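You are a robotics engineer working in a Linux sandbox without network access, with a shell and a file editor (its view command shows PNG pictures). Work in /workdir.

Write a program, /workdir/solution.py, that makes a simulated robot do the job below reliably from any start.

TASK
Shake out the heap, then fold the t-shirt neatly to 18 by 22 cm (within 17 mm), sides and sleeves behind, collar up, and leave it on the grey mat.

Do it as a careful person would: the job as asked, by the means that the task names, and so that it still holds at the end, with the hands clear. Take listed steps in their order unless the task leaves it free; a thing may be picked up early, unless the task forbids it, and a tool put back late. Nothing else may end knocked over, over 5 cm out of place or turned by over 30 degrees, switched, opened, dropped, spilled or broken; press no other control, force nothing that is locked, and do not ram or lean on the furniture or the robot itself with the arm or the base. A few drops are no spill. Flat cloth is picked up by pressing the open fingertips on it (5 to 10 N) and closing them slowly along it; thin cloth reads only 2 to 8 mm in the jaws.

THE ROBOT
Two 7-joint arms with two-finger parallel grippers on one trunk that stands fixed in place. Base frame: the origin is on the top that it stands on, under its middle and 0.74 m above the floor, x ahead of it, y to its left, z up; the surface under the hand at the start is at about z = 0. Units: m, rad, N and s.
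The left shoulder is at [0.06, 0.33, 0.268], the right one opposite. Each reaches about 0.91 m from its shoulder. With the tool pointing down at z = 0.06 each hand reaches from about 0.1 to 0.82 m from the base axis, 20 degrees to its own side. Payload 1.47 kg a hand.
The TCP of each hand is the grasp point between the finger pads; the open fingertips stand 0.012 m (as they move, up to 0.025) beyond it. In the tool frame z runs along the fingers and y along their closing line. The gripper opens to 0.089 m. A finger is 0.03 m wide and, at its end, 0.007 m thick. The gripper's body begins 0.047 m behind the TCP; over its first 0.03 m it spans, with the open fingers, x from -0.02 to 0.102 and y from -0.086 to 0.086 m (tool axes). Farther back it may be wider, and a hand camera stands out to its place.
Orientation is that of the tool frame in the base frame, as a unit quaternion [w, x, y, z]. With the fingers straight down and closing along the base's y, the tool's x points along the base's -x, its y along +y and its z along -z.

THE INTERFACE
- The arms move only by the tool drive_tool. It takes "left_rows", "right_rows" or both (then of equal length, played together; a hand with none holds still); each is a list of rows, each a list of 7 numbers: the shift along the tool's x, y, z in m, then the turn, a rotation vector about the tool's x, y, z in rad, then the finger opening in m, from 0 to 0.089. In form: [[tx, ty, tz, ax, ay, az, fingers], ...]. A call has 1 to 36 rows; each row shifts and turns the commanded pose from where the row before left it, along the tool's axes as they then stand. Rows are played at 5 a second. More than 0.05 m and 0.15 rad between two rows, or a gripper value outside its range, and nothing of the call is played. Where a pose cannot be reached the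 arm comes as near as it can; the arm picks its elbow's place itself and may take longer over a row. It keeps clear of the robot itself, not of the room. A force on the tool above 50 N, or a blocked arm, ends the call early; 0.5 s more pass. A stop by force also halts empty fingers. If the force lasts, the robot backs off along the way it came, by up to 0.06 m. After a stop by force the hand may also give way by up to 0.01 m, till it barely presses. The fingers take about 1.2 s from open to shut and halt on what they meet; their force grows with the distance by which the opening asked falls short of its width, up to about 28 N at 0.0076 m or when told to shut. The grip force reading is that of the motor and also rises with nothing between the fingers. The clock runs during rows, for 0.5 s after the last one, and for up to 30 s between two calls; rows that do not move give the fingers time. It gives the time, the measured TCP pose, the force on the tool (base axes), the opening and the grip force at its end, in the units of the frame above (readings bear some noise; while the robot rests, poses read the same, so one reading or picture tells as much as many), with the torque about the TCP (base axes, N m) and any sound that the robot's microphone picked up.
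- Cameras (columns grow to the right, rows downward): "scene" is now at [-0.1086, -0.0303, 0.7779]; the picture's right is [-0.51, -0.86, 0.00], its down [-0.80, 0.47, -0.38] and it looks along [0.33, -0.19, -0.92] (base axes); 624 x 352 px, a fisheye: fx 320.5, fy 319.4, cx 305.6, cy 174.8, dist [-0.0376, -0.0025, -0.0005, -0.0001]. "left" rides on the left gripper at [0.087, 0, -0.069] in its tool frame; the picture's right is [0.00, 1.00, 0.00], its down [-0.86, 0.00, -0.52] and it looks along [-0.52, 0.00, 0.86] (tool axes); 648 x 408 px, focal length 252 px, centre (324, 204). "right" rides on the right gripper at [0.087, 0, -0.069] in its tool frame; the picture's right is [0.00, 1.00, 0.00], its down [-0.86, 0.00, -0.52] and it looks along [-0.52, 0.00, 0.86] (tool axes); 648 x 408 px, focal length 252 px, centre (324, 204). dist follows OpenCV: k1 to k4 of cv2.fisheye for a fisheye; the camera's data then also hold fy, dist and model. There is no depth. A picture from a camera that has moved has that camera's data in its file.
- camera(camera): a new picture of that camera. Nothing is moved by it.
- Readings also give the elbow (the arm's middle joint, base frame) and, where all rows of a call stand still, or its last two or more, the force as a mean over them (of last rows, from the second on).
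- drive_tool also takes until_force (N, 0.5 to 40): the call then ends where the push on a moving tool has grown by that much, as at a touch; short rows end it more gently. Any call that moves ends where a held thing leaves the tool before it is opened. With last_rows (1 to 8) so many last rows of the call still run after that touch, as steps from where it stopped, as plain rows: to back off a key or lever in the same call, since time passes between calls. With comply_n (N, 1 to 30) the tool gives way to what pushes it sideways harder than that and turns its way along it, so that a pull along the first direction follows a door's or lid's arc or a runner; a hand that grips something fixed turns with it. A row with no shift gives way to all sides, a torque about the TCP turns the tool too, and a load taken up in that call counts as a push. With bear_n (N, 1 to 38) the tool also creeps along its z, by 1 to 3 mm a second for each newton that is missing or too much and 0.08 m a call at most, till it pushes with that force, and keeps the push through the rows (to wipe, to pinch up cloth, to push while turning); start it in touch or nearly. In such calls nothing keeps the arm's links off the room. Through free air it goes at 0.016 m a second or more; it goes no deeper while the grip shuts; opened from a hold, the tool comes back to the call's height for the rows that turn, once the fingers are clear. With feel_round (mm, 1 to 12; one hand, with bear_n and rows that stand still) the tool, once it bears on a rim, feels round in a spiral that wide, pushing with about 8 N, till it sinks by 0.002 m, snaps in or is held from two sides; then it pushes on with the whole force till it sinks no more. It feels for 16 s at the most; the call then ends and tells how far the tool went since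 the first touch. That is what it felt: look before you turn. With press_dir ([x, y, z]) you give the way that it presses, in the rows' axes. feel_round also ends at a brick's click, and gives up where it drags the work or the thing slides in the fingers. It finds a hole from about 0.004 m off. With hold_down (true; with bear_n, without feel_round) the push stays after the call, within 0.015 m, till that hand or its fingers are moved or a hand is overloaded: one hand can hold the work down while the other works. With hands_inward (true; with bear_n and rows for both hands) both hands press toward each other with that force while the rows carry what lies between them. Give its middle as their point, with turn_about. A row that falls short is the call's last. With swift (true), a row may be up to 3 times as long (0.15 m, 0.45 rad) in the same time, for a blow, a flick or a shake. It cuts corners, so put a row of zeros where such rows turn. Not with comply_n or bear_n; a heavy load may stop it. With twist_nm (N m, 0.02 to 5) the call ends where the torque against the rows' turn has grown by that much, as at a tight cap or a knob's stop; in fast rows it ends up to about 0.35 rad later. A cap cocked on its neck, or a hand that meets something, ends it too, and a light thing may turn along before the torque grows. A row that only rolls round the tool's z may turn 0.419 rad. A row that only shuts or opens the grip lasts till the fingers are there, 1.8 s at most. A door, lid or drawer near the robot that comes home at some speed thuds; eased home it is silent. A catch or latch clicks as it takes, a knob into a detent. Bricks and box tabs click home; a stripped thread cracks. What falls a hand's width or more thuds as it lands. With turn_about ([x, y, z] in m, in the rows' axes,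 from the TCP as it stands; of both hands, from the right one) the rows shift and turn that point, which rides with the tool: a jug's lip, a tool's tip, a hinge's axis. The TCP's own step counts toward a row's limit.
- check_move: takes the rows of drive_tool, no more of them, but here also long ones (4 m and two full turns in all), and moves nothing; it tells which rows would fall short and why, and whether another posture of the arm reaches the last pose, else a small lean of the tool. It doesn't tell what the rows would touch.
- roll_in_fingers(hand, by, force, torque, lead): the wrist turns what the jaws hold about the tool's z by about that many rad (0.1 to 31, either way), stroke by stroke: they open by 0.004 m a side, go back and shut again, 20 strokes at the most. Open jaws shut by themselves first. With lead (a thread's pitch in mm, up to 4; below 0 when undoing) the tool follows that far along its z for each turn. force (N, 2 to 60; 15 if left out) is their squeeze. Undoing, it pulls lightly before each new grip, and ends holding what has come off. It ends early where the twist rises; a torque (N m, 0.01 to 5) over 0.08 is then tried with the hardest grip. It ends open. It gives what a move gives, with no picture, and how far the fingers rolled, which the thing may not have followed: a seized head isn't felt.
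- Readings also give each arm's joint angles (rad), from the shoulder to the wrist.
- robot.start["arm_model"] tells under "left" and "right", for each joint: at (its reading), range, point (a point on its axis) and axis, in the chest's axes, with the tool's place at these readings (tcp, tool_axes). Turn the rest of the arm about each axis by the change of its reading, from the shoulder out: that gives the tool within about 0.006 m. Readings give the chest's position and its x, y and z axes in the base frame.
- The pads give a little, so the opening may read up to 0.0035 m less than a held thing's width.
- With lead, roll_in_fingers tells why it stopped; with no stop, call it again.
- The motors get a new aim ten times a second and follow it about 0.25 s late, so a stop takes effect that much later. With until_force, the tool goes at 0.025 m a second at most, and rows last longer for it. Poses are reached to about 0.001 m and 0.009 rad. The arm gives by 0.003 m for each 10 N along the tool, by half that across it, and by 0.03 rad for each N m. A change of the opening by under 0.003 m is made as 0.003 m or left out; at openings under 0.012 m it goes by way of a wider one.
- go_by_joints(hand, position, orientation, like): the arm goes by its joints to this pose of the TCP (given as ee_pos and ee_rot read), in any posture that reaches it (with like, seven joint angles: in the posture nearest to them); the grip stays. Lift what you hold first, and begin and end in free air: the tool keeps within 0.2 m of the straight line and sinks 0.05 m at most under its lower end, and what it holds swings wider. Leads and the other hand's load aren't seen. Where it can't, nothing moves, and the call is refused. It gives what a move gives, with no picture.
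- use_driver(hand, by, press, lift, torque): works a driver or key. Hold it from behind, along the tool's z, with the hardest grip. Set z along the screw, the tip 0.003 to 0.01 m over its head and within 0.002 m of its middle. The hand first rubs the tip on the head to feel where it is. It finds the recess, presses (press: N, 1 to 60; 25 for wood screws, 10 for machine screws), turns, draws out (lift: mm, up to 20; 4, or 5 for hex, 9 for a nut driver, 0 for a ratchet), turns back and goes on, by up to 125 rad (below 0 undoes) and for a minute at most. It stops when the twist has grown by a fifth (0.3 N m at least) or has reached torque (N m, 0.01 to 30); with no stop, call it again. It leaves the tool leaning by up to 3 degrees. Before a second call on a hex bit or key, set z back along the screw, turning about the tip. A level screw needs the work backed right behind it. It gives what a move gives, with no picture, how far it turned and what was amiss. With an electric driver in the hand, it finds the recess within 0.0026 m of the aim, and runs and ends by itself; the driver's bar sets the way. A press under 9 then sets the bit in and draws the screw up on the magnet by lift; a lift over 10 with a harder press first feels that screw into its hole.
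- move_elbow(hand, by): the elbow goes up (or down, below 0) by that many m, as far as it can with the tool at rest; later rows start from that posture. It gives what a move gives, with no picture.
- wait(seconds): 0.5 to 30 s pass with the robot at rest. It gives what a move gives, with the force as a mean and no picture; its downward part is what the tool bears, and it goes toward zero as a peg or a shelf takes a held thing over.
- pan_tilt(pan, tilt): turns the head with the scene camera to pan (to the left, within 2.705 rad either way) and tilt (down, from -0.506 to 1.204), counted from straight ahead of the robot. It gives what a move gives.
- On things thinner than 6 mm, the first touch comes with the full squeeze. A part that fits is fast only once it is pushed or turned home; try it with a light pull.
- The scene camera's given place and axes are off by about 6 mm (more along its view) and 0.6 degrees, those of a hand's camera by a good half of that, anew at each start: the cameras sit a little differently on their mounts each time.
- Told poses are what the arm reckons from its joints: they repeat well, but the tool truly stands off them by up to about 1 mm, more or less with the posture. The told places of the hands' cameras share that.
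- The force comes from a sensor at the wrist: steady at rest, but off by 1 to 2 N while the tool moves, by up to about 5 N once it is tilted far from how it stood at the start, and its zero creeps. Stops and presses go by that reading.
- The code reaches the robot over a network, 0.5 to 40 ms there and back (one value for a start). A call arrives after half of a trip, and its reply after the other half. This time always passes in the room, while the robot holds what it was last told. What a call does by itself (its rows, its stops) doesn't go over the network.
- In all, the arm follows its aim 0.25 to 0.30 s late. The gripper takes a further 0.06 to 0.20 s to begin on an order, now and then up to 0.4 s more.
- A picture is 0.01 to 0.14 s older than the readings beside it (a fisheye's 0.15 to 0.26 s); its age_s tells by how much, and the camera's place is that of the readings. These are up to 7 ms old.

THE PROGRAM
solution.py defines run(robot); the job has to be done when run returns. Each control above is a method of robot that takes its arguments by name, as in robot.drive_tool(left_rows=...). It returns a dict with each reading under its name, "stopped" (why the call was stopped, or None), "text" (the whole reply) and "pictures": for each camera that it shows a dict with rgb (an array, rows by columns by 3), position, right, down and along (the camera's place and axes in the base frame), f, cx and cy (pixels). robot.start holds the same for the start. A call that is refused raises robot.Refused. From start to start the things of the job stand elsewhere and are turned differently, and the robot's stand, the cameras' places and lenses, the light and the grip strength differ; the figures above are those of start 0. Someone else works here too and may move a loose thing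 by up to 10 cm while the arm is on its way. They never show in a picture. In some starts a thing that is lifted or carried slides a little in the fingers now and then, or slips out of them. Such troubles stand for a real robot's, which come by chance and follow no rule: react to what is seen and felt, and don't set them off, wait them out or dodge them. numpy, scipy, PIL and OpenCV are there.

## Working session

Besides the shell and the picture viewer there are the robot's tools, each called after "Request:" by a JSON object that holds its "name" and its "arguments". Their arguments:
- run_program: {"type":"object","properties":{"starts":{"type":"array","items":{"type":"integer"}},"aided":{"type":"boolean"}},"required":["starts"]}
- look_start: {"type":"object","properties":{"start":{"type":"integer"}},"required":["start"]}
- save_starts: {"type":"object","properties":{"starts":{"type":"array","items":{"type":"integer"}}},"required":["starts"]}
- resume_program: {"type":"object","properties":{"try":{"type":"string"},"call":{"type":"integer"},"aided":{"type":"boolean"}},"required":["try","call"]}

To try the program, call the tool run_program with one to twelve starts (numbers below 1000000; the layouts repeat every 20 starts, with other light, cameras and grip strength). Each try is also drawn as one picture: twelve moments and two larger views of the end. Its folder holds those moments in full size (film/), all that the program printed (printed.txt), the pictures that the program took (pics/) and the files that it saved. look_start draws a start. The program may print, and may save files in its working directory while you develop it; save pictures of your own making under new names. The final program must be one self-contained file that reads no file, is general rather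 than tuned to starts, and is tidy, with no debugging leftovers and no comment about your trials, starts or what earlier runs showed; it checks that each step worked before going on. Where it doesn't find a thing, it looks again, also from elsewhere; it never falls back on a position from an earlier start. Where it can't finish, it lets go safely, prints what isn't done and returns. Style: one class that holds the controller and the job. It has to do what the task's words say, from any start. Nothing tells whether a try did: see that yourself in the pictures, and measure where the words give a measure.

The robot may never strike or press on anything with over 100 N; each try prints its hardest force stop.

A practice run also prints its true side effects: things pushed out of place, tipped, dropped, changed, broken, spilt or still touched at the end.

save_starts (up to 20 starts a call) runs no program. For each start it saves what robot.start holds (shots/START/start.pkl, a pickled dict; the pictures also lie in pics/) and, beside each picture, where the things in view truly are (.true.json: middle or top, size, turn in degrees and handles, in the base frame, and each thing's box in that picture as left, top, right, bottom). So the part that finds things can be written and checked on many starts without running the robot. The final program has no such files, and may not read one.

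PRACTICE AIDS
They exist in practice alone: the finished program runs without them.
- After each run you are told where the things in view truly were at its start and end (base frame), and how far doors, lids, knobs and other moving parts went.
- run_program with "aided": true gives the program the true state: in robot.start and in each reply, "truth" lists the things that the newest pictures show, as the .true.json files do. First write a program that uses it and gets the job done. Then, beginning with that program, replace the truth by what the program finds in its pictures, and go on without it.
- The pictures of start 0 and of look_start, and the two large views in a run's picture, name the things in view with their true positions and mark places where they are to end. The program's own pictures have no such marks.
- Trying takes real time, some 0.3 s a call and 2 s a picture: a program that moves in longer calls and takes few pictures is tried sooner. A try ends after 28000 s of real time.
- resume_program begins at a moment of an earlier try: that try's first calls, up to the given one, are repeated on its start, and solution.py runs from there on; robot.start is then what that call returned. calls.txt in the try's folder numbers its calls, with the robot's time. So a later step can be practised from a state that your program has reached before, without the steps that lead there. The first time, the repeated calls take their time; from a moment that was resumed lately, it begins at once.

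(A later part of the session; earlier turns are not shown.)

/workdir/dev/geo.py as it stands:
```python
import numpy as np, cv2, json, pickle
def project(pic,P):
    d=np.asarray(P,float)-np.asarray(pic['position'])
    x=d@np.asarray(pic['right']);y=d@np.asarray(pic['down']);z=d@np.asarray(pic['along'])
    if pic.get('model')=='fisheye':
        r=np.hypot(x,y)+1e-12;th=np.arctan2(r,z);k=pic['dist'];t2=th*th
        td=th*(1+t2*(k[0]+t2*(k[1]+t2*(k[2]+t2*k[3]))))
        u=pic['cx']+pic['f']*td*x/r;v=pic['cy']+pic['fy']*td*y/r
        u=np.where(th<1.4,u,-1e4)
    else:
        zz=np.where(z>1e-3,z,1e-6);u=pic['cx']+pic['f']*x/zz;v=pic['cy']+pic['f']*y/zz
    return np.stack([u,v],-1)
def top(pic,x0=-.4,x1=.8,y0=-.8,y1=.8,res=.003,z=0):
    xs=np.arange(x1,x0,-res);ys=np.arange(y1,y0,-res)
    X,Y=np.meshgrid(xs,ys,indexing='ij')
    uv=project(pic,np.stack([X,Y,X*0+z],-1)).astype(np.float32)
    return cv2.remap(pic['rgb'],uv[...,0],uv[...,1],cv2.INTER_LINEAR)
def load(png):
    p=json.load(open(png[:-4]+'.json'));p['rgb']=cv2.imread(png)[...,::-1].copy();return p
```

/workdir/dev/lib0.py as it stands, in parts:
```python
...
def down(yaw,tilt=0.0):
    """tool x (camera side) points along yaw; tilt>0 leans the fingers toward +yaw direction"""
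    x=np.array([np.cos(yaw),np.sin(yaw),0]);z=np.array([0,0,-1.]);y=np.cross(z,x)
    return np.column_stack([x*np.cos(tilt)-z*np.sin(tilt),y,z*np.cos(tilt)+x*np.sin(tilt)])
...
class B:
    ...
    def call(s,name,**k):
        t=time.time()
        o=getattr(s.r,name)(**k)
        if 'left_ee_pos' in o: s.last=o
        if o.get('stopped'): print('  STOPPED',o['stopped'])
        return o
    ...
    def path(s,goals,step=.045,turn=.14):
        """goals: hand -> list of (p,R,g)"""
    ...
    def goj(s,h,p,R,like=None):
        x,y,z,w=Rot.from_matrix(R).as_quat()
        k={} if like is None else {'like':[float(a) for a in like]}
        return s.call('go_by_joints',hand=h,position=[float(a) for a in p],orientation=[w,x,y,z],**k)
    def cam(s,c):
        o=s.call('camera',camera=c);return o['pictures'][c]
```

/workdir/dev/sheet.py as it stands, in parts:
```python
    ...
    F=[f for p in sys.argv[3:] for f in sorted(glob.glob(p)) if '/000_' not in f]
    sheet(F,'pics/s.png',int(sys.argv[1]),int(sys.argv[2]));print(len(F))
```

```bash
cd /workdir && ls runs/006_start14 runs/006_start14/film runs/006_start14/pics; head -22 runs/006_start14/log.txt; head -8 runs/006_start14/calls.txt; sed -n 18,60p runs/006_start4/log.txt | cut -c1-260; python3 -c "
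import pickle;print(pickle.load(open('shots/14/start.pkl','rb'))['text'])"
```

```text
runs/006_start14:
calls.txt
film
film.png
log.txt
pics
printed.txt
solution.py
truth.json

runs/006_start14/film:
00_0s.png
01_0s.png
02_7s.png
03_7s.png
04_7s.png
05_7s.png
06_7s.png
07_7s.png
08_7s.png
09_7s.png
10_8s.png
11_8s.png

runs/006_start14/pics:
000_left.json
000_left.png
000_right.json
000_right.png
000_scene.json
000_scene.png
005_scene.json
005_scene.png
006_left.json
006_left.png
007_right.json
007_right.png
time: 7.1
left_ee_pos: [0.3573, 0.3407, 0.3525]
left_ee_rot: [0.034, -0.364, 0.929, -0.056]
left_ft_force: [0.1, 0.2, 0.0]
left_wrist_torque: [-0.02, 0.02, -0.01]
left_opening: 0.089
left_grasp_force: 0.1
left_joint angles: [0.681, -0.838, -0.485, 2.295, -0.312, 1.494, -2.07]
left_elbow: [-0.0701, 0.467, 0.499]
right_ee_pos: [0.33, -0.3601, 0.4601]
right_ee_rot: [0.0, 0.975, 0.0, 0.222]
right_ft_force: [-0.6, 0.0, -1.4]
right_wrist_torque: [0.01, -0.17, -0.01]
right_opening: 0.089
right_grasp_force: 0.1
right_joint angles: [-0.23, -0.96, 0.021, 2.243, 0.112, 1.419, -0.208]
right_elbow: [-0.1442, -0.2811, 0.4791]
chest position: [0.0001, 0.0002, 0.2682]
chest axes: [[1.0, -0.0001, 0.0], [0.0001, 1.0, 0.0], [0.0, 0.0, 1.0]]
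head pan, tilt: [-0.002, 0.951]
hardest press of base, trunk or arm so far: 51 N
stops so far: 1
1 1.3 s pan_tilt
2 3.8 s go_by_joints
3 7.1 s go_by_joints
4 7.1 s camera
5 7.2 s camera
6 7.2 s camera
7 7.2 s check_move
8 7.2 s check_move
chest position: [-0.0, -0.0001, 0.2679]
chest axes: [[1.0, -0.0001, 0.0], [0.0001, 1.0, 0.0], [0.0, 0.0, 1.0]]
head pan, tilt: [0.002, 0.949]
0.12 0 0 left hand would fall short: row 2, 3 (row 2: the arm would meet the robot's body; short by 0.02 m and 0.0 rad; no clear posture reaches the last pose from here; it does with the tool turned by [-0.017, 0.262, 0.0] rad about the base axes)
0.12 0 1.57 left hand would fall short: row 2, 3 (row 2: the arm would meet the robot's body; short by 0.035 m and 0.0 rad; no clear posture reaches the last pose from here)
0.12 -0.2 0 left hand would fall short: row 3 (row 3: the arm would meet the robot's body; short by 0.009 m and 0.0 rad; another posture of the arm reaches the last pose)
0.12 -0.2 1.57 left hand would fall short: row 2, 3 (row 2: the arm would meet the robot's body; short by 0.018 m and 0.0 rad; no clear posture reaches the last pose from here)
0.12 -0.4 0 every row is in reach
0.12 -0.4 1.57 left hand would fall short: row 3 (row 3: the arm would meet the robot's body; short by 0.099 m and 0.0 rad; no clear posture reaches the last pose from here)
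0.12 -0.6 0 every row is in reach
0.12 -0.6 1.57 left hand would fall short: row 3 (row 3: the arm would meet the robot's body; short by 0.047 m and 0.0 rad; no clear posture reaches the last pose from here; it does with the tool turned by [0.332, 0.401, 0.0] rad about the base axes)
0.15 0 0 left hand would fall short: row 3 (row 3: joint 2, 4 at its end (1 is at the shoulder); short by 0.051 m and 0.0 rad; another posture of the arm reaches the last pose)
0.15 0 1.57 left hand would fall short: row 2, 3 (row 2: the arm would meet the robot's body; short by 0.006 m and 0.0 rad; no clear posture reaches the last pose from here; it does with the tool turned by [-0.017, 0.262, 0.0] rad about the base axes)
0.15 -0.2 0 every row is in reach
0.15 -0.2 1.57 every row is in reach
0.15 -0.4 0 every row is in reach
0.15 -0.4 1.57 every row is in reach
0.15 -0.6 0 every row is in reach
0.15 -0.6 1.57 every row is in reach
0.18 0 0 every row is in reach
0.18 0 1.57 every row is in reach
0.18 -0.2 0 every row is in reach
0.18 -0.2 1.57 every row is in reach
0.18 -0.4 0 every row is in reach
0.18 -0.4 1.57 every row is in reach
0.18 -0.6 0 every row is in reach
0.18 -0.6 1.57 every row is in reach
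0.21 0 0 every row is in reach
0.21 0 1.57 every row is in reach
0.21 -0.2 0 every row is in reach
0.21 -0.2 1.57 every row is in reach
0.21 -0.4 0 every row is in reach
0.21 -0.4 1.57 every row is in reach
0.21 -0.6 0 every row is in reach
0.21 -0.6 1.57 every row is in reach
time: 0.0
left_ee_pos: [0.3708, 0.3212, 0.3066]
left_ee_rot: [0.001, -0.001, 1.0, -0.001]
left_ft_force: [0.0, 0.0, 0.0]
left_wrist_torque: [0.0, 0.0, 0.0]
left_opening: 0.089
left_grasp_force: 0.0
left_joint angles: [1.084, -0.857, -0.709, 2.304, -0.515, 1.557, -2.56]
left_elbow: [-0.001, 0.5189, 0.49]
right_ee_pos: [0.5714, -0.0168, 0.245]
right_ee_rot: [0.001, -0.001, 1.0, -0.001]
right_ft_force: [0.0, 0.0, 0.0]
right_wrist_torque: [0.0, 0.0, 0.0]
right_opening: 0.089
right_grasp_force: 0.1
right_joint angles: [0.215, 0.478, 0.449, 1.4, -0.209, 1.311, -2.47]
right_elbow: [0.2278, -0.2702, 0.507]
chest position: [0.0001, 0.0002, 0.2682]
chest axes: [[1.0, 0.0004, 0.0], [-0.0004, 1.0, 0.0], [0.0, 0.0, 1.0]]
head pan, tilt: [-0.428, 1.201]
```

View /workdir/runs/006_start14/film.png

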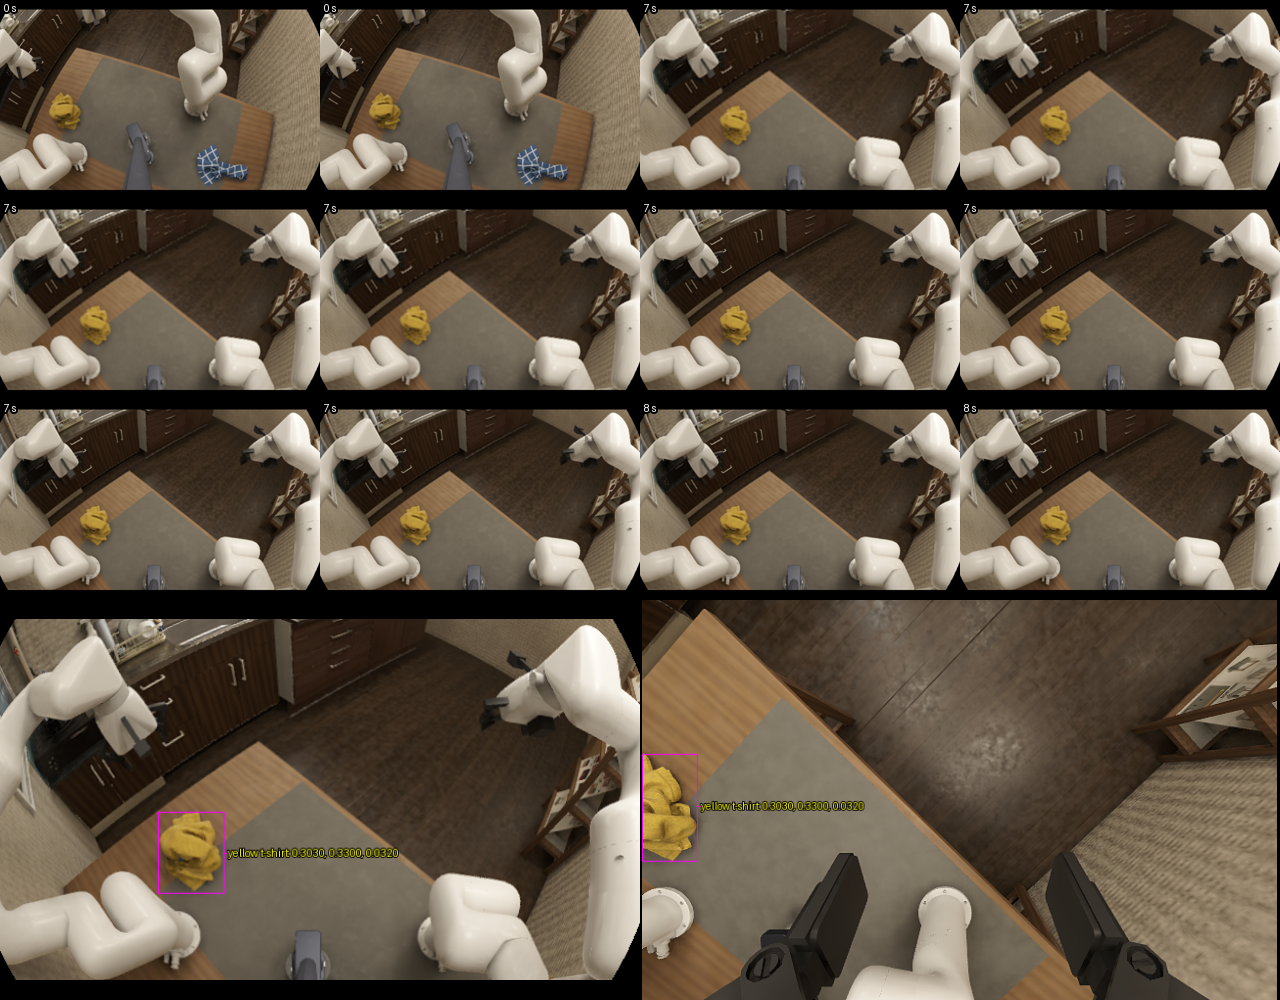

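```bash
cd /workdir && cat > dev/e4.py <<'E'
import json
def run(robot):
    b=B(robot);f=open('log.txt','w')
    for h,s in(('left',1),('right',-1)): b.goj(h,[.47,s*.35,.3],down(0),[0,0,0,1.4,0,1.4,0])
    for p in(2.3,1.1,0,-1.1,-2.3):
        b.call('pan_tilt',pan=p,tilt=1.0);b.cam('scene')
    for c in('left','right'): b.cam(c)
    print(b.last['text'],file=f);f.close()
E
cat dev/lib0.py dev/e4.py > solution.py
```

```text
(no output)
```

Request:
{"name": "run_program", "arguments": {"starts": [0,1,2,3,4,5,6,8,9,11,14,18], "aided": true}}

```text
start 0: the program ran to its end; ended at 17 s after 14 calls; force stops 0; side effects: none; picture: runs/007_start0/film.png
truly, at the start (base frame, m): yellow t-shirt middle [0.405, 0.359, 0.032], its own corners (two of the hem, then the upper outer ends) [[0.363, 0.291, 0.001], [0.399, 0.355, 0.001], [0.514, 0.34, 0.001], [0.311, 0.359, 0.001]], the middle of its top edge [0.473, 0.413, 0.005], 20% lying open
truly, at the end (base frame, m): yellow t-shirt middle [0.405, 0.359, 0.032], its own corners (two of the hem, then the upper outer ends) [[0.363, 0.291, 0.001], [0.399, 0.355, 0.001], [0.514, 0.34, 0.001], [0.311, 0.359, 0.001]], the middle of its top edge [0.473, 0.413, 0.005], 20% lying open

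start 1: the program ran to its end; ended at 17 s after 14 calls; force stops 0; side effects: none; picture: runs/007_start1/film.png
truly, at the start (base frame, m): grey mat top [0.195, 0.02, 0.0], turned -90.0 degrees; yellow t-shirt middle [0.336, -0.485, 0.032], its own corners (two of the hem, then the upper outer ends) [[0.345, -0.406, 0.001], [0.339, -0.479, 0.001], [0.228, -0.513, 0.001], [0.421, -0.446, 0.001]], the middle of its top edge [0.295, -0.563, 0.005], 20% lying open
truly, at the end (base frame, m): grey mat top [0.195, 0.02, 0.0], turned -90.0 degrees; yellow t-shirt middle [0.336, -0.485, 0.032], its own corners (two of the hem, then the upper outer ends) [[0.345, -0.406, 0.001], [0.339, -0.479, 0.001], [0.228, -0.513, 0.001], [0.421, -0.446, 0.001]], the middle of its top edge [0.295, -0.563, 0.005], 20% lying open; tea towel middle [0.296, 0.433, 0.017], its own corners [[0.334, 0.561, 0.001], [0.306, 0.468, 0.001], [0.186, 0.341, 0.001], [0.399, 0.377, 0.001]], 30% lying open

start 2: the program ran to its end; ended at 18 s after 14 calls; force stops 0; side effects: none; picture: runs/007_start2/film.png
truly, at the start (base frame, m): grey mat top [0.131, -0.018, 0.0], turned 45.0 degrees; yellow t-shirt middle [0.364, 0.407, 0.032], its own corners (two of the hem, then the upper outer ends) [[0.307, 0.352, 0.001], [0.358, 0.404, 0.001], [0.465, 0.36, 0.001], [0.274, 0.43, 0.001]], the middle of its top edge [0.444, 0.441, 0.005], 21% lying open
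truly, at the end (base frame, m): grey mat top [0.131, -0.018, 0.0], turned 45.0 degrees; yellow t-shirt middle [0.364, 0.407, 0.032], its own corners (two of the hem, then the upper outer ends) [[0.307, 0.352, 0.001], [0.358, 0.404, 0.001], [0.465, 0.36, 0.001], [0.274, 0.43, 0.001]], the middle of its top edge [0.444, 0.441, 0.005], 21% lying open

start 3: the program ran to its end; ended at 17 s after 14 calls; force stops 0; side effects: none; picture: runs/007_start3/film.png
truly, at the start (base frame, m): grey mat top [0.145, -0.13, 0.0], turned -90.0 degrees; yellow t-shirt middle [0.197, -0.62, 0.032], its own corners (two of the hem, then the upper outer ends) [[0.181, -0.542, 0.001], [0.198, -0.613, 0.001], [0.103, -0.68, 0.001], [0.265, -0.556, 0.001]], the middle of its top edge [0.183, -0.706, 0.005], 21% lying open
truly, at the end (base frame, m): grey mat top [0.145, -0.13, 0.0], turned -90.0 degrees; yellow t-shirt middle [0.197, -0.62, 0.032], its own corners (two of the hem, then the upper outer ends) [[0.181, -0.542, 0.001], [0.198, -0.613, 0.001], [0.103, -0.68, 0.001], [0.265, -0.556, 0.001]], the middle of its top edge [0.183, -0.706, 0.005], 21% lying open; tea towel middle [0.245, 0.283, 0.017], its own corners [[0.284, 0.411, 0.001], [0.256, 0.318, 0.001], [0.136, 0.191, 0.001], [0.349, 0.227, 0.001]], 30% lying open

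start 4: the program ran to its end; ended at 17 s after 14 calls; force stops 0; side effects: none; picture: runs/007_start4/film.png
truly, at the start (base frame, m): grey mat top [-0.011, -0.088, 0.0], turned 45.0 degrees; yellow t-shirt middle [0.323, 0.336, 0.032], its own corners (two of the hem, then the upper outer ends) [[0.264, 0.284, 0.001], [0.317, 0.334, 0.001], [0.422, 0.285, 0.001], [0.234, 0.364, 0.001]], the middle of its top edge [0.405, 0.367, 0.005], 21% lying open
truly, at the end (base frame, m): grey mat top [-0.011, -0.088, 0.0], turned 45.0 degrees; yellow t-shirt middle [0.323, 0.336, 0.032], its own corners (two of the hem, then the upper outer ends) [[0.264, 0.284, 0.001], [0.317, 0.334, 0.001], [0.422, 0.285, 0.001], [0.234, 0.364, 0.001]], the middle of its top edge [0.405, 0.367, 0.005], 21% lying open

start 5: the program ran to its end; ended at 17 s after 14 calls; force stops 0; side effects: none; picture: runs/007_start5/film.png
truly, at the start (base frame, m): grey mat top [0.202, 0.053, 0.0], turned 45.0 degrees; yellow t-shirt middle [0.478, 0.517, 0.032], its own corners (two of the hem, then the upper outer ends) [[0.407, 0.482, 0.001], [0.471, 0.517, 0.001], [0.56, 0.442, 0.001], [0.4, 0.568, 0.001]], the middle of its top edge [0.565, 0.525, 0.005], 20% lying open
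truly, at the end (base frame, m): grey mat top [0.202, 0.053, 0.0], turned 45.0 degrees; yellow t-shirt middle [0.478, 0.517, 0.032], its own corners (two of the hem, then the upper outer ends) [[0.407, 0.482, 0.001], [0.471, 0.517, 0.001], [0.56, 0.442, 0.001], [0.4, 0.568, 0.001]], the middle of its top edge [0.565, 0.525, 0.005], 20% lying open

start 6: the program ran to its end; ended at 17 s after 14 calls; force stops 0; side effects: none; picture: runs/007_start6/film.png
truly, at the start (base frame, m): grey mat top [0.195, -0.08, 0.0], turned -90.0 degrees; yellow t-shirt middle [0.308, -0.606, 0.032], its own corners (two of the hem, then the upper outer ends) [[0.29, -0.528, 0.001], [0.309, -0.599, 0.001], [0.216, -0.668, 0.001], [0.375, -0.54, 0.001]], the middle of its top edge [0.296, -0.692, 0.005], 20% lying open
truly, at the end (base frame, m): grey mat top [0.195, -0.08, 0.0], turned -90.0 degrees; yellow t-shirt middle [0.308, -0.606, 0.032], its own corners (two of the hem, then the upper outer ends) [[0.29, -0.528, 0.001], [0.309, -0.599, 0.001], [0.216, -0.668, 0.001], [0.375, -0.54, 0.001]], the middle of its top edge [0.296, -0.692, 0.005], 20% lying open; tea towel middle [0.296, 0.333, 0.017], its own corners [[0.334, 0.461, 0.001], [0.306, 0.368, 0.001], [0.186, 0.241, 0.001], [0.399, 0.277, 0.001]], 30% lying open

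start 8: the program ran to its end; ended at 17 s after 14 calls; force stops 0; side effects: none; picture: runs/007_start8/film.png
truly, at the start (base frame, m): grey mat top [0.195, 0.02, 0.0], turned -90.0 degrees; yellow t-shirt middle [0.24, -0.442, 0.032], its own corners (two of the hem, then the upper outer ends) [[0.223, -0.364, 0.001], [0.241, -0.435, 0.001], [0.147, -0.502, 0.001], [0.308, -0.377, 0.001]], the middle of its top edge [0.227, -0.528, 0.005], 20% lying open
truly, at the end (base frame, m): grey mat top [0.195, 0.02, 0.0], turned -90.0 degrees; yellow t-shirt middle [0.24, -0.442, 0.032], its own corners (two of the hem, then the upper outer ends) [[0.223, -0.364, 0.001], [0.241, -0.435, 0.001], [0.147, -0.502, 0.001], [0.308, -0.377, 0.001]], the middle of its top edge [0.227, -0.528, 0.005], 20% lying open; tea towel middle [0.295, 0.433, 0.017], its own corners [[0.334, 0.561, 0.001], [0.306, 0.468, 0.001], [0.186, 0.341, 0.001], [0.399, 0.377, 0.001]], 30% lying open

start 9: the program ran to its end; ended at 17 s after 14 calls; force stops 0; side effects: none; picture: runs/007_start9/film.png
truly, at the start (base frame, m): grey mat top [0.131, 0.053, 0.0], turned 45.0 degrees; yellow t-shirt middle [0.37, 0.47, 0.032], its own corners (two of the hem, then the upper outer ends) [[0.324, 0.405, 0.001], [0.364, 0.466, 0.001], [0.478, 0.444, 0.001], [0.276, 0.476, 0.001]], the middle of its top edge [0.442, 0.52, 0.005], 21% lying open
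truly, at the end (base frame, m): grey mat top [0.131, 0.053, 0.0], turned 45.0 degrees; yellow t-shirt middle [0.37, 0.47, 0.032], its own corners (two of the hem, then the upper outer ends) [[0.324, 0.405, 0.001], [0.364, 0.466, 0.001], [0.478, 0.444, 0.001], [0.276, 0.476, 0.001]], the middle of its top edge [0.442, 0.52, 0.005], 21% lying open

start 11: the program ran to its end; ended at 17 s after 14 calls; force stops 0; side effects: none; picture: runs/007_start11/film.png
truly, at the start (base frame, m): grey mat top [0.195, 0.12, 0.0], turned -90.0 degrees; yellow t-shirt middle [0.312, -0.377, 0.032], its own corners (two of the hem, then the upper outer ends) [[0.32, -0.298, 0.001], [0.315, -0.371, 0.001], [0.205, -0.407, 0.001], [0.396, -0.336, 0.001]], the middle of its top edge [0.273, -0.455, 0.005], 21% lying open
truly, at the end (base frame, m): grey mat top [0.195, 0.12, 0.0], turned -90.0 degrees; yellow t-shirt middle [0.312, -0.377, 0.032], its own corners (two of the hem, then the upper outer ends) [[0.32, -0.298, 0.001], [0.315, -0.371, 0.001], [0.205, -0.407, 0.001], [0.396, -0.336, 0.001]], the middle of its top edge [0.273, -0.455, 0.005], 21% lying open; tea towel middle [0.295, 0.533, 0.017], its own corners [[0.334, 0.661, 0.001], [0.306, 0.568, 0.001], [0.186, 0.441, 0.001], [0.399, 0.477, 0.001]], 30% lying open

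start 14: the program ran to its end; ended at 17 s after 14 calls; force stops 0; side effects: none; picture: runs/007_start14/film.png
truly, at the start (base frame, m): grey mat top [0.06, -0.088, 0.0], turned 45.0 degrees; yellow t-shirt middle [0.303, 0.33, 0.032], its own corners (two of the hem, then the upper outer ends) [[0.28, 0.254, 0.001], [0.299, 0.324, 0.001], [0.414, 0.339, 0.001], [0.212, 0.306, 0.001]], the middle of its top edge [0.356, 0.399, 0.005], 20% lying open
truly, at the end (base frame, m): grey mat top [0.06, -0.088, 0.0], turned 45.0 degrees; yellow t-shirt middle [0.303, 0.33, 0.032], its own corners (two of the hem, then the upper outer ends) [[0.28, 0.254, 0.001], [0.299, 0.324, 0.001], [0.414, 0.339, 0.001], [0.212, 0.306, 0.001]], the middle of its top edge [0.356, 0.399, 0.005], 20% lying open

start 18: the program ran to its end; ended at 17 s after 14 calls; force stops 0; side effects: none; picture: runs/007_start18/film.png
truly, at the start (base frame, m): grey mat top [-0.011, -0.088, 0.0], turned 45.0 degrees; yellow t-shirt middle [0.335, 0.353, 0.032], its own corners (two of the hem, then the upper outer ends) [[0.275, 0.3, 0.001], [0.328, 0.351, 0.001], [0.434, 0.303, 0.001], [0.245, 0.381, 0.001]], the middle of its top edge [0.416, 0.385, 0.005], 20% lying open
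truly, at the end (base frame, m): grey mat top [-0.011, -0.088, 0.0], turned 45.0 degrees; yellow t-shirt middle [0.335, 0.353, 0.032], its own corners (two of the hem, then the upper outer ends) [[0.275, 0.3, 0.001], [0.328, 0.351, 0.001], [0.434, 0.303, 0.001], [0.245, 0.381, 0.001]], the middle of its top edge [0.416, 0.385, 0.005], 20% lying open
```

```bash
cd /workdir && cat > dev/t.py <<'E'
import sys,glob;sys.path.insert(0,'dev')
from geo import *
ims=[]
for s in (0,1,2,3,4,5,6,8,9,11,14,18):
    res=.005;xs=np.arange(1.0,-.7,-res);ys=np.arange(1.1,-1.1,-res);X,Y=np.meshgrid(xs,ys,indexing='ij')
    best=np.full(X.shape,9.);im=np.zeros(X.shape+(3,),np.uint8)
    for f in sorted(glob.glob(f'runs/007_start{s}/pics/*scene.png'))[1:]:
        p=load(f);uv=project(p,np.stack([X,Y,X*0],-1)).astype(np.float32);w=cv2.remap(p['rgb'],uv[...,0],uv[...,1],1)
        d=np.maximum(abs(uv[...,0]-312)/290,abs(uv[...,1]-176)/175);k=(d<best)&(d<1);best[k]=d[k];im[k]=w[k]
    im=im[...,::-1].copy();cv2.putText(im,str(s),(5,25),0,1,(0,255,0),2);ims.append(im)
cv2.imwrite('pics/s.png',np.vstack([np.hstack(ims[j*4:j*4+4]) for j in range(3)]))
E
python3 dev/t.py; cat runs/007_start4/log.txt
```

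```text
time: 16.7
left_ee_pos: [0.4701, 0.3501, 0.3001]
left_ee_rot: [0.001, 1.0, 0.002, 0.0]
left_ft_force: [0.0, 0.2, 0.3]
left_wrist_torque: [-0.03, 0.0, 0.0]
left_opening: 0.0888
left_grasp_force: 0.0
left_joint angles: [-0.042, -0.232, -0.007, 2.077, 0.002, 1.295, -0.047]
left_elbow: [0.044, 0.3301, 0.5651]
right_ee_pos: [0.47, -0.35, 0.3001]
right_ee_rot: [0.001, 1.0, 0.002, -0.001]
right_ft_force: [0.0, 0.0, -0.1]
right_wrist_torque: [-0.01, 0.01, 0.0]
right_opening: 0.0888
right_grasp_force: 0.0
right_joint angles: [0.0, -0.23, -0.044, 2.073, -0.012, 1.3, -0.042]
right_elbow: [0.044, -0.332, 0.5648]
chest position: [-0.0, -0.0001, 0.2679]
chest axes: [[1.0, 0.0, 0.0], [0.0, 1.0, 0.0], [0.0, 0.0, 1.0]]
head pan, tilt: [-2.3, 1.0]
```

View /workdir/pics/s.png

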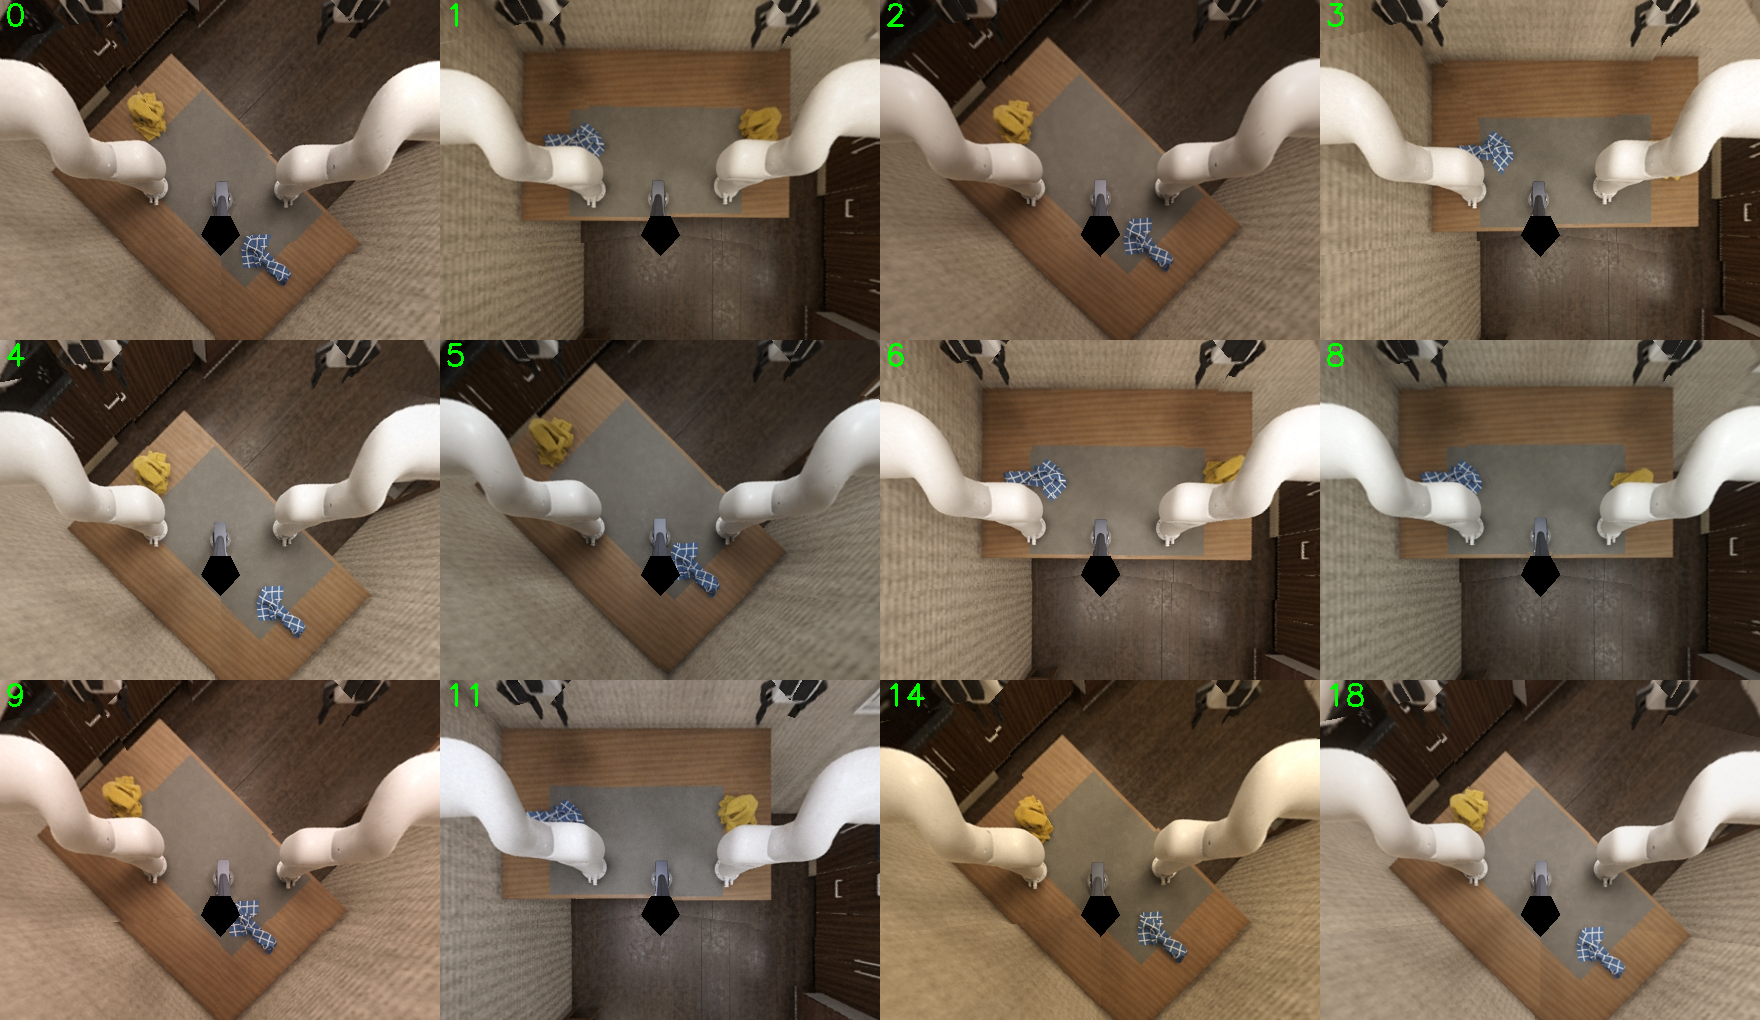

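```bash
mkdir -p /workdir/src && cd /workdir && cat > src/a_geometry.py <<'E'
"""Shake out a heaped t-shirt, fold it to a neat rectangle and leave it on the grey mat.

A pose of a hand is [x, y, z, yaw, lean_x, lean_y]: yaw is the heading of the hand's camera side and
lean the direction and angle by which the fingers point away from straight down.  A frame is
[x, y, heading]; a frame of the shirt has its origin in the middle of the hem and heads to the collar.
"""
import itertools
from types import SimpleNamespace

import cv2
import numpy as np
from scipy import ndimage, optimize
from scipy.spatial.transform import Rotation

# The robot.
HANDS = ("left", "right")
SHOULDER = {"left": np.array([0.06, 0.33]), "right": np.array([0.06, -0.33])}
SHOULDER_HEIGHT, UPPER_ARM, FOREARM = 0.268, 0.298, 0.351
POSTS = np.array([[0.06, 0.33, 0.07], [0.06, -0.33, 0.07], [0.0, 0.0, 0.06], [0.045, 0.0, 0.035]])
REST = {"left": np.array([0.47, 0.35, 0.3, 0, 0, 0]), "right": np.array([0.47, -0.35, 0.3, 0, 0, 0])}
PLAIN_POSTURE = [0.0, 0.0, 0.0, 1.4, 0.0, 1.4, 0.0]
WRIST_RANGE = 2.75
WIDE, SPAN = 0.089, 0.04          # finger openings for looking and for pinching
TOUCH, HOVER = 0.028, 0.12        # tool heights with shut fingertips on the top, and above the cloth
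COMFORT = 0.04                    # a clearance beyond which more is no better

# The shirt: half of its outline from the hem to the collar, and the size asked for.
HALF_OUTLINE = np.array([[0, 0], [0.158, 0], [0.158, 0.26], [0.2, 0.25], [0.25, 0.33], [0.137, 0.4],
                         [0.062, 0.428], [0.052, 0.445], [0.04, 0.432], [0, 0.429]])
WIDTH, LENGTH, TOLERANCE = 0.18, 0.22, 0.017

# The grid on which the table is seen from above.
CELL, GRID_CORNER = 0.002, np.array([-0.4, -1.0])
GRID = np.stack(np.mgrid[0:700, 0:1000], -1) * CELL + GRID_CORNER


def unit(angle):
    return np.stack([np.cos(angle), np.sin(angle)], -1)


def heading(vector):
    return np.arctan2(vector[..., 1], vector[..., 0])


def norm(vector):
    return np.sqrt((vector * vector).sum(-1))


def wrap(angle):
    return (angle + np.pi) % (2 * np.pi) - np.pi


def turned(frame, vectors):
    """Vectors (across, along) of one or many frames, in base axes."""
    along = unit(np.asarray(frame)[..., 2, None])
    vectors = np.asarray(vectors, float)
    return vectors[..., :1] * along[..., ::-1] * [1, -1] + vectors[..., 1:] * along


def place(frame, points):
    return np.asarray(frame)[..., None, :2] + turned(frame, points)


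def local(frame, points):
    """Points of the base frame as (across, along) of a frame."""
    return (points - frame[:2]) @ unit(np.array([frame[2] - np.pi / 2, frame[2]])).T


def place_poses(frame, poses):
    """Hand poses given in one or many frames, in the base frame."""
    poses = np.asarray(poses, float)
    yaw = poses[:, 3] + np.asarray(frame)[..., 2, None] - np.pi / 2
    return np.concatenate([place(frame, poses[:, :2]), np.stack([poses[:, 2] + 0 * yaw, yaw], -1),
                           turned(frame, poses[:, 4:])], -1)


def inside(box, points):
    """How far points lie inside a box (frame, low corner, high corner); below zero outside."""
    at = local(box.frame, points)
    return np.minimum(at - box.low, box.high - at).min(-1)


def sample(field, points):
    cells = np.moveaxis((np.asarray(points) - GRID_CORNER) / CELL, -1, 0)
    return ndimage.map_coordinates(field, cells.reshape(2, -1), order=1, mode="nearest").reshape(cells.shape[1:])


def distance_from(mask):
    return np.minimum(cv2.distanceTransform((~mask).astype(np.uint8), cv2.DIST_L2, 5) * CELL, 1.0)


def edge_points(corners, spacing=0.005):
    """Evenly spaced points of a counter-clockwise polygon, with their outward normals."""
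    points, normals = [], []
    for a, b in zip(corners, np.roll(corners, -1, 0)):
        count = round(norm(b - a) / spacing)
        points += [a + (b - a) * (i + 0.5) / count for i in range(count)]
        normals += [unit(heading(b - a) - np.pi / 2)] * count
    return np.array(points), np.array(normals)


OUTLINE, NORMALS = edge_points(np.vstack([HALF_OUTLINE, HALF_OUTLINE[-2:0:-1] * [-1, 1]]))
YOKE = OUTLINE[:, 1] > 0.385
BODY = OUTLINE[:, 1] < 0.23


# ---------------------------------------------------------------- the arms

def arm_shape(radius, height, lean):
    """For a tool at that distance from its shoulder: how far the wrist is from the shoulder and
    how far the elbow stands out toward the tool."""
    out = radius - 0.25 * np.sin(lean) - 0.076 * np.cos(lean)
    up = height + 0.25 * np.cos(lean) - 0.076 * np.sin(lean) - SHOULDER_HEIGHT
    stretch = np.hypot(out, up) + 1e-9
    cosine = (UPPER_ARM ** 2 + stretch ** 2 - FOREARM ** 2) / (2 * UPPER_ARM * stretch)
    return stretch, UPPER_ARM * np.cos(np.arctan2(up, out) + np.arccos(np.clip(cosine, -1, 1)))


def lean_limits():
    """By radius and height in cm: the least outward lean that keeps the arm from stretching out,
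    and the most that keeps its elbow from swinging back."""
    radius, height, lean = np.mgrid[0:1:0.01, 0:0.7:0.01, -0.5:0.85:0.01]
    stretch, elbow = arm_shape(radius, height, lean)
    least = np.where((stretch > 0.615) & (radius > 0.3), lean, -0.5).max(-1)
    most = np.where((elbow < -0.13) | (stretch < 0.12), lean, 0.85).min(-1)
    return least, most


LEAST_LEAN, MOST_LEAN = lean_limits()


def full_lean(hand, pose):
    """The lean of a pose with what the arm needs added, and the arm's distance and direction."""
    radius = norm(pose[..., :2] - SHOULDER[hand])
    out = (pose[..., :2] - SHOULDER[hand]) / (radius[..., None] + 1e-9)
    at = np.stack([radius, pose[..., 2]]).reshape(2, -1) / 0.01
    least, most = (ndimage.map_coordinates(table, at, order=1, mode="nearest").reshape(radius.shape)
                   for table in (LEAST_LEAN, MOST_LEAN))
    asked = (pose[..., 4:] * out).sum(-1)
    added = np.clip(asked, least, np.maximum(least, most)) - asked
    added *= np.clip((pose[..., 2] - 0.035) / 0.03, 0, 1)
    return pose[..., 4:] + added[..., None] * out, radius, out


def wrist_angle(hand, pose):
    return pose[..., 3] - heading(pose[..., :2] - SHOULDER[hand])


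def orientation(hand, pose):
    twist = wrist_angle(hand, pose)
    yaw = pose[3] - twist + np.clip(twist, -WRIST_RANGE, WRIST_RANGE)
    lean = full_lean(hand, pose)[0]
    return Rotation.from_rotvec([lean[1], -lean[0], 0]) * Rotation.from_euler("xz", [np.pi, yaw])


DISC_RADII = np.array([0.045, 0.045, 0.04, 0.055, 0.055, 0.055, 0.055, 0.06])


def arm_discs(hand, pose):
    """Discs that cover an arm seen from above (gripper, camera, wrist, forearm), the place of its
    elbow and what is left of its reach."""
    lean, radius, out = full_lean(hand, pose)
    body, wrist = pose[..., :2] - 0.08 * lean, pose[..., :2] - 0.26 * lean
    jaw = 0.035 * unit(pose[..., 3] + np.pi / 2)
    forearm = [wrist + (SHOULDER[hand] - wrist) * part for part in (0, 0.17, 0.35, 0.55, 0.75)]
    discs = np.stack([body + jaw, body - jaw, body + 0.07 * unit(pose[..., 3])] + forearm, -2)
    stretch, elbow = arm_shape(radius, pose[..., 2], (lean * out).sum(-1))
    reach = np.minimum(2 * (0.64 - stretch), 0.6 * (radius - 0.18))
    return discs, SHOULDER[hand] + elbow[..., None] * out, reach


def between_arms(left, right):
    """The gap between the two arms in these poses."""
    a, b = arm_discs("left", left)[0], arm_discs("right", right)[0]
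    gaps = norm(a[..., :, None, :] - b[..., None, :, :]) - DISC_RADII[:, None] - DISC_RADII
    return gaps.min((-1, -2))


def unwound(hand, path, flip):
    """A path with the tool turned by flip about its own axis and its yaw counted from the arm's direction."""
    path = path.copy()
    path[..., 3] += flip
    twist = wrist_angle(hand, path)
    middle = (twist.min(-1, keepdims=True) + twist.max(-1, keepdims=True)) / 2
    path[..., 3] += wrap(middle) - middle
    return path

E
cat > src/b_vision.py <<'E'

# ---------------------------------------------------------------- pictures

def project(picture, points):
    offset = np.asarray(points, np.float32) - np.float32(picture["position"])
    x, y, z = (offset @ np.float32(picture[axis]) for axis in ("right", "down", "along"))
    if picture.get("model") == "fisheye":
        radius = np.hypot(x, y) + 1e-9
        angle = np.arctan2(radius, z)
        scale = angle * np.polyval([*picture["dist"][::-1], 1], angle ** 2) / radius
        scale = np.where(angle < 1.2, scale, 1e4)
    else:
        scale = 1 / np.maximum(z, 1e-4)
    return np.stack([picture["cx"] + picture["f"] * x * scale,
                     picture["cy"] + picture.get("fy", picture["f"]) * y * scale], -1).astype(np.float32)


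def clear_of_fingers(picture, opening):
    """The pixels of a hand's picture that its own fingers don't cover."""
    camera = dict(picture, position=[0.087, 0, -0.069], right=[0, 1, 0], down=[-0.854, 0, -0.52],
                  along=[-0.52, 0, 0.854])
    clear = np.ones(picture["rgb"].shape[:2], np.uint8)
    for side in (1, -1):
        corners = [[x, side * (opening / 2 + y), z] for x in (-0.022, 0.022)
                   for y, z in ((-0.005, 0.03), (0.014, 0.03), (-0.005, -0.05), (0.05, -0.035))]
        cv2.fillConvexPoly(clear, cv2.convexHull(project(camera, corners).astype(np.int32)), 0)
    return clear


def from_above(picture, opening=None, height=0.005):
    """A picture laid onto the table's grid as yellowness, redness and lightness, and what it covers."""
    red, green, blue = np.moveaxis(np.log(cv2.GaussianBlur(np.float32(picture["rgb"]), (0, 0), 0.7) + 6), -1, 0)
    clear = np.ones(red.shape, np.uint8) if opening is None else clear_of_fingers(picture, opening)
    yellow = 2 * green - red - blue
    others = yellow[(yellow < 0.3) & (clear > 0)]
    yellow -= np.median(others) if others.size else 0
    pixels = project(picture, np.dstack([GRID, np.full(GRID.shape[:2], height)]))
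    layers = (cv2.remap(np.float32(layer), pixels, None, cv2.INTER_LINEAR) for layer in (yellow, red - blue, green, clear))
    yellow, red, light, seen = layers
    return SimpleNamespace(yellow=yellow, red=red, light=light, seen=seen > 0.99)


def opened(mask, size):
    return cv2.morphologyEx(mask.astype(np.uint8), cv2.MORPH_OPEN, np.ones((size, size), np.uint8)) > 0


def find_shirt(view):
    """The largest yellow patch of a view, or None."""
    yellow = opened((view.yellow > 0.28) & view.seen, 2)
    contours = cv2.findContours(yellow.astype(np.uint8), cv2.RETR_EXTERNAL, cv2.CHAIN_APPROX_NONE)[0]
    contour = max(contours, key=cv2.contourArea, default=None)
    if contour is None or cv2.contourArea(contour) * CELL ** 2 < 0.002:
        return None
    mask = cv2.drawContours(np.zeros(yellow.shape, np.uint8), [contour], 0, 1, -1) > 0
    edge = contour[:, 0, ::-1] * CELL + GRID_CORNER
    printed = opened(mask & (view.red < np.median(view.red[mask]) - 1.2), 3)
    outside = distance_from(mask) - distance_from(~mask)
    return SimpleNamespace(mask=mask, edge=edge, cells=GRID[mask], area=mask.sum() * CELL ** 2,
                           middle=(edge.min(0) + edge.max(0)) / 2, print=GRID[printed],
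                           outside=cv2.GaussianBlur(outside, (0, 0), 0.7),
                           whole=sample(distance_from(~view.seen), edge).min() > 0.005)


def misfit(shirt, frame, part):
    """How far, on average, a part of the shirt's pattern is from the outline seen."""
    points, normals = OUTLINE[part], NORMALS[part]
    errors = [abs(sample(shirt.outside, place(frame, points + step * normals)) - step) for step in (-0.005, 0.005)]
    return np.minimum((errors[0] + errors[1]) / 2, 0.015).mean(-1)


def fit_pattern(shirt, part):
    """The frame at which a part of the pattern lies best on the outline seen, and its misfit."""
    part = np.flatnonzero(part)
    angles = np.arange(0, 2 * np.pi, np.radians(6))
    frames = np.array([[*point, angle] for point in shirt.edge[::3] for angle in angles])
    frames[:, :2] -= turned(frames, OUTLINE[part[len(part) // 2], None])[:, 0]
    rough = misfit(shirt, frames, part[::1 + len(part) // 40])
    pivot = OUTLINE[part].mean(0)[None]

    def about_pivot(change, start):
        frame = start + change * [1, 1, 5]
        frame[:2] += (turned(start, pivot) - turned(frame, pivot))[0]
        return frame

    fits = []
    for start in frames[np.argsort(rough)[:8]]:
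        found = optimize.minimize(lambda change: misfit(shirt, about_pivot(change, start), part), np.zeros(3),
                                  method="Nelder-Mead",
                                  options=dict(initial_simplex=0.005 * np.eye(4, 3), xatol=3e-4, fatol=1e-5))
        fits.append((about_pivot(found.x, start), found.fun))
    return min(fits, key=lambda fit: fit[1])


def find_tips(shirt):
    """The corners that stick out of the outline: where to pinch each, its direction and how blunt it is."""
    hull = cv2.convexHull(np.float32(shirt.edge))[:, 0]
    tips = []
    for point in hull:
        near = shirt.cells[norm(shirt.cells - point) < 0.04]
        direction = heading(point - near.mean(0))
        tips.append(SimpleNamespace(point=point - 0.012 * unit(direction), direction=direction,
                                    blunt=len(near) * CELL ** 2 / (np.pi * 0.04 ** 2)))
    kept = []
    for tip in sorted(tips, key=lambda tip: tip.blunt):
        if all(norm(tip.point - other.point) > 0.04 for other in kept):
            kept.append(tip)
    return kept


def against_mat(view):
    """Redness and lightness of a view compared with those of the mat, on which the robot stands."""
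    ahead = view.seen & (view.yellow < 0.2) & (GRID[..., 0] > 0.09) & (norm(GRID) < 0.24)
    if ahead.sum() < 300:
        return None
    return view.red - np.median(view.red[ahead]), view.light - np.median(view.light[ahead])


def map_table(views):
    """Boxes of the mat, of the table and of the room that the arms may use. Later views count more."""
    red, light, yellow = np.zeros((3, *GRID.shape[:2]), np.float32)
    for view in views:
        colours = against_mat(view)
        if colours:
            red[view.seen], light[view.seen] = (layer[view.seen] for layer in colours)
            yellow[view.seen] = view.yellow[view.seen]
    wood = opened((red > 0.27) & (light > -0.45), 2)
    grey = opened((abs(red) < 0.14) & (abs(light) < 0.4), 3)
    rim = GRID[wood & (distance_from(~wood) < 1.5 * CELL) & (yellow < 0.1)]
    angles = np.radians(np.arange(0, 90, 0.5))
    bins = np.arange(-1.5, 1.5, 0.008)
    frame = np.array([0.18, 0, max(angles, key=lambda angle: sum(
        (np.histogram(rim @ unit(angle + turn), bins)[0] ** 2).sum() for turn in (0, np.pi / 2)))])

    steps = np.arange(0, 1.1, CELL)
    ends = np.zeros((3, 2, 2))
    for axis, (side, sign) in itertools.product((0, 1), enumerate((-1, 1))):
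        rays = np.stack(np.meshgrid(sign * steps, np.arange(-0.2, 0.2, 0.005)), -1)
        rays = place(frame, rays[..., ::-1] if axis else rays)
        found = []
        for on_wood, on_mat, shade, tint in zip(*(sample(np.float32(layer), rays) for layer in (wood, grey, light, yellow))):
            begin = np.argmax(on_wood > 0.5)
            end = begin + np.argmax(on_wood[begin:] < 0.5)
            if begin > 8 and on_mat[begin - 8] > 0.5 and tint[begin + 2:end].max(initial=0) < 0.2:
                found.append([steps[begin], steps[end], (shade[end:end + 80] < -0.45).mean()])
        mat, table, dark = np.median(found, 0) if len(found) > 5 else (0.3, 0.5, 0)
        ends[:, side, axis] = sign * np.array([mat, table, table + (0.5 if dark > 0.5 else 0)])
    return [SimpleNamespace(frame=frame, low=low, high=high) for low, high in ends]

E
cat > dev/t.py <<'E'
import sys,glob,json,time;sys.path.insert(0,'dev')
from geo import load
exec(open('src/a_geometry.py').read()+open('src/b_vision.py').read())
np.set_printoptions(precision=3,suppress=True,linewidth=170)
ims=[]
for s in (0,1,2,3,4,5,6,8,9,11,14,18):
    t0=time.time()
    F=sorted(glob.glob(f'runs/007_start{s}/pics/*scene.png'))[1:]
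    V=[from_above(load(F[i]),height=0) for i in(1,3,2)]
    T=json.load(open(f'runs/006_start{s}/truth.json')).get('grey mat')
    out=[]
    for extra in ([],['007_right']):
        B=map_table(V+[from_above(load(f'runs/006_start{s}/pics/{e}.png'),WIDE,0) for e in extra])
        if T:
            a=np.radians(T['yaw']);c=np.array(T['top'][:2]);q=local(B[0].frame,place([*c,a+np.pi/2],np.array([[1,1],[-1,-1]])*np.array(T['size'][:2])/2))
            e=np.r_[B[0].low-q.min(0),B[0].high-q.max(0)]
        else: e=0
        print(s,round(np.degrees(B[0].frame[2]),1),'materr',e,'rim',np.r_[B[0].low-B[1].low,B[1].high-B[0].high],'open',np.r_[B[1].low-B[2].low,B[2].high-B[1].high],round(time.time()-t0,1))
p=load('runs/006_start4/pics/007_right.png');im=p['rgb'][...,::-1].copy();c=clear_of_fingers(p,WIDE);im[c==0,2]=200;cv2.imwrite('pics/s.png',im)
E
python3 dev/t.py
```

```text
0 45.5 materr 0 rim [0.252 0.242 0.013 0.232] open [0.  0.  0.  0.5] 0.2
0 45.5 materr 0 rim [0.242 0.242 0.02  0.22 ] open [0.  0.  0.5 0.5] 0.3
1 89.5 materr [0.001 0.007 0.003 0.014] rim [0.006 0.234 0.285 0.23 ] open [0.  0.5 0.  0. ] 0.2
1 0.0 materr [-0.014 -0.001  0.     0.009] rim [0.23  0.008 0.056 0.284] open [0. 0. 0. 0.] 0.4
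2 45.5 materr [-0.005 -0.     0.016  0.017] rim [0.258 0.238 0.016 0.234] open [0.  0.  0.5 0.5] 0.2
2 45.0 materr [-0.002 -0.007 -0.     0.001] rim [0.26  0.234 0.016 0.252] open [0.  0.  0.5 0.5] 0.3
3 0.0 materr [-0.018 -0.013 -0.012  0.003] rim [0.03  0.016 0.234 0.288] open [0. 0. 0. 0.] 0.2
3 0.5 materr [-0.009 -0.014  0.004  0.008] rim [0.07  0.016 0.229 0.29 ] open [0.  0.  0.5 0. ] 0.3
4 45.5 materr [-0.003  0.007  0.006  0.002] rim [0.246 0.24  0.01  0.06 ] open [0. 0. 0. 0.] 0.2
4 44.5 materr [ 0.001  0.004 -0.001  0.016] rim [0.245 0.238 0.018 0.236] open [0.  0.  0.5 0.5] 0.4
5 45.5 materr [-0.002  0.001  0.015  0.016] rim [0.273 0.222 0.014 0.234] open [0.  0.  0.5 0.5] 0.2
5 45.0 materr [ 0.002 -0.003  0.01  -0.011] rim [0.272 0.22  0.016 0.264] open [0.  0.  0.5 0.5] 0.4
6 0.0 materr [-0.     0.001  0.002  0.012] rim [0.186 0.01  0.238 0.287] open [0.  0.  0.5 0. ] 0.2
6 0.0 materr [0.008 0.003 0.002 0.003] rim [0.044 0.012 0.022 0.274] open [0. 0. 0. 0.] 0.4
8 0.0 materr [ 0.     0.011 -0.002  0.019] rim [0.236 0.014 0.23  0.292] open [0.  0.  0.5 0. ] 0.2
8 0.0 materr [ 0.     0.009 -0.002  0.011] rim [0.236 0.012 0.23  0.3  ] open [0.  0.  0.5 0. ] 0.3
9 45.5 materr [ 0.002 -0.013  0.024 -0.002] rim [0.264 0.234 0.014 0.23 ] open [0.  0.  0.5 0.5] 0.2
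9 44.5 materr [ 0.012 -0.017  0.006  0.002] rim [0.266 0.094 0.018 0.234] open [0.  0.  0.5 0.5] 0.3
11 0.0 materr [ 0.    -0.011  0.006  0.011] rim [0.24  0.004 0.024 0.272] open [0. 0. 0. 0.] 0.2
11 0.0 materr [ 0.    -0.011  0.06   0.007] rim [0.24  0.004 0.148 0.28 ] open [0. 0. 0. 0.] 0.3
14 44.5 materr [-0.015  0.011 -0.012  0.016] rim [0.266 0.238 0.016 0.23 ] open [0.  0.  0.5 0.5] 0.2
14 45.0 materr [-0.017  0.013 -0.001  0.001] rim [0.268 0.238 0.02  0.243] open [0.  0.  0.5 0.5] 0.3
18 45.5 materr [-0.001  0.005  0.008 -0.002] rim [0.263 0.234 0.012 0.064] open [0.  0.  0.5 0. ] 0.2
18 45.0 materr [0.001 0.003 0.009 0.001] rim [0.25  0.233 0.016 0.234] open [0.  0.  0.5 0.5] 0.3
```

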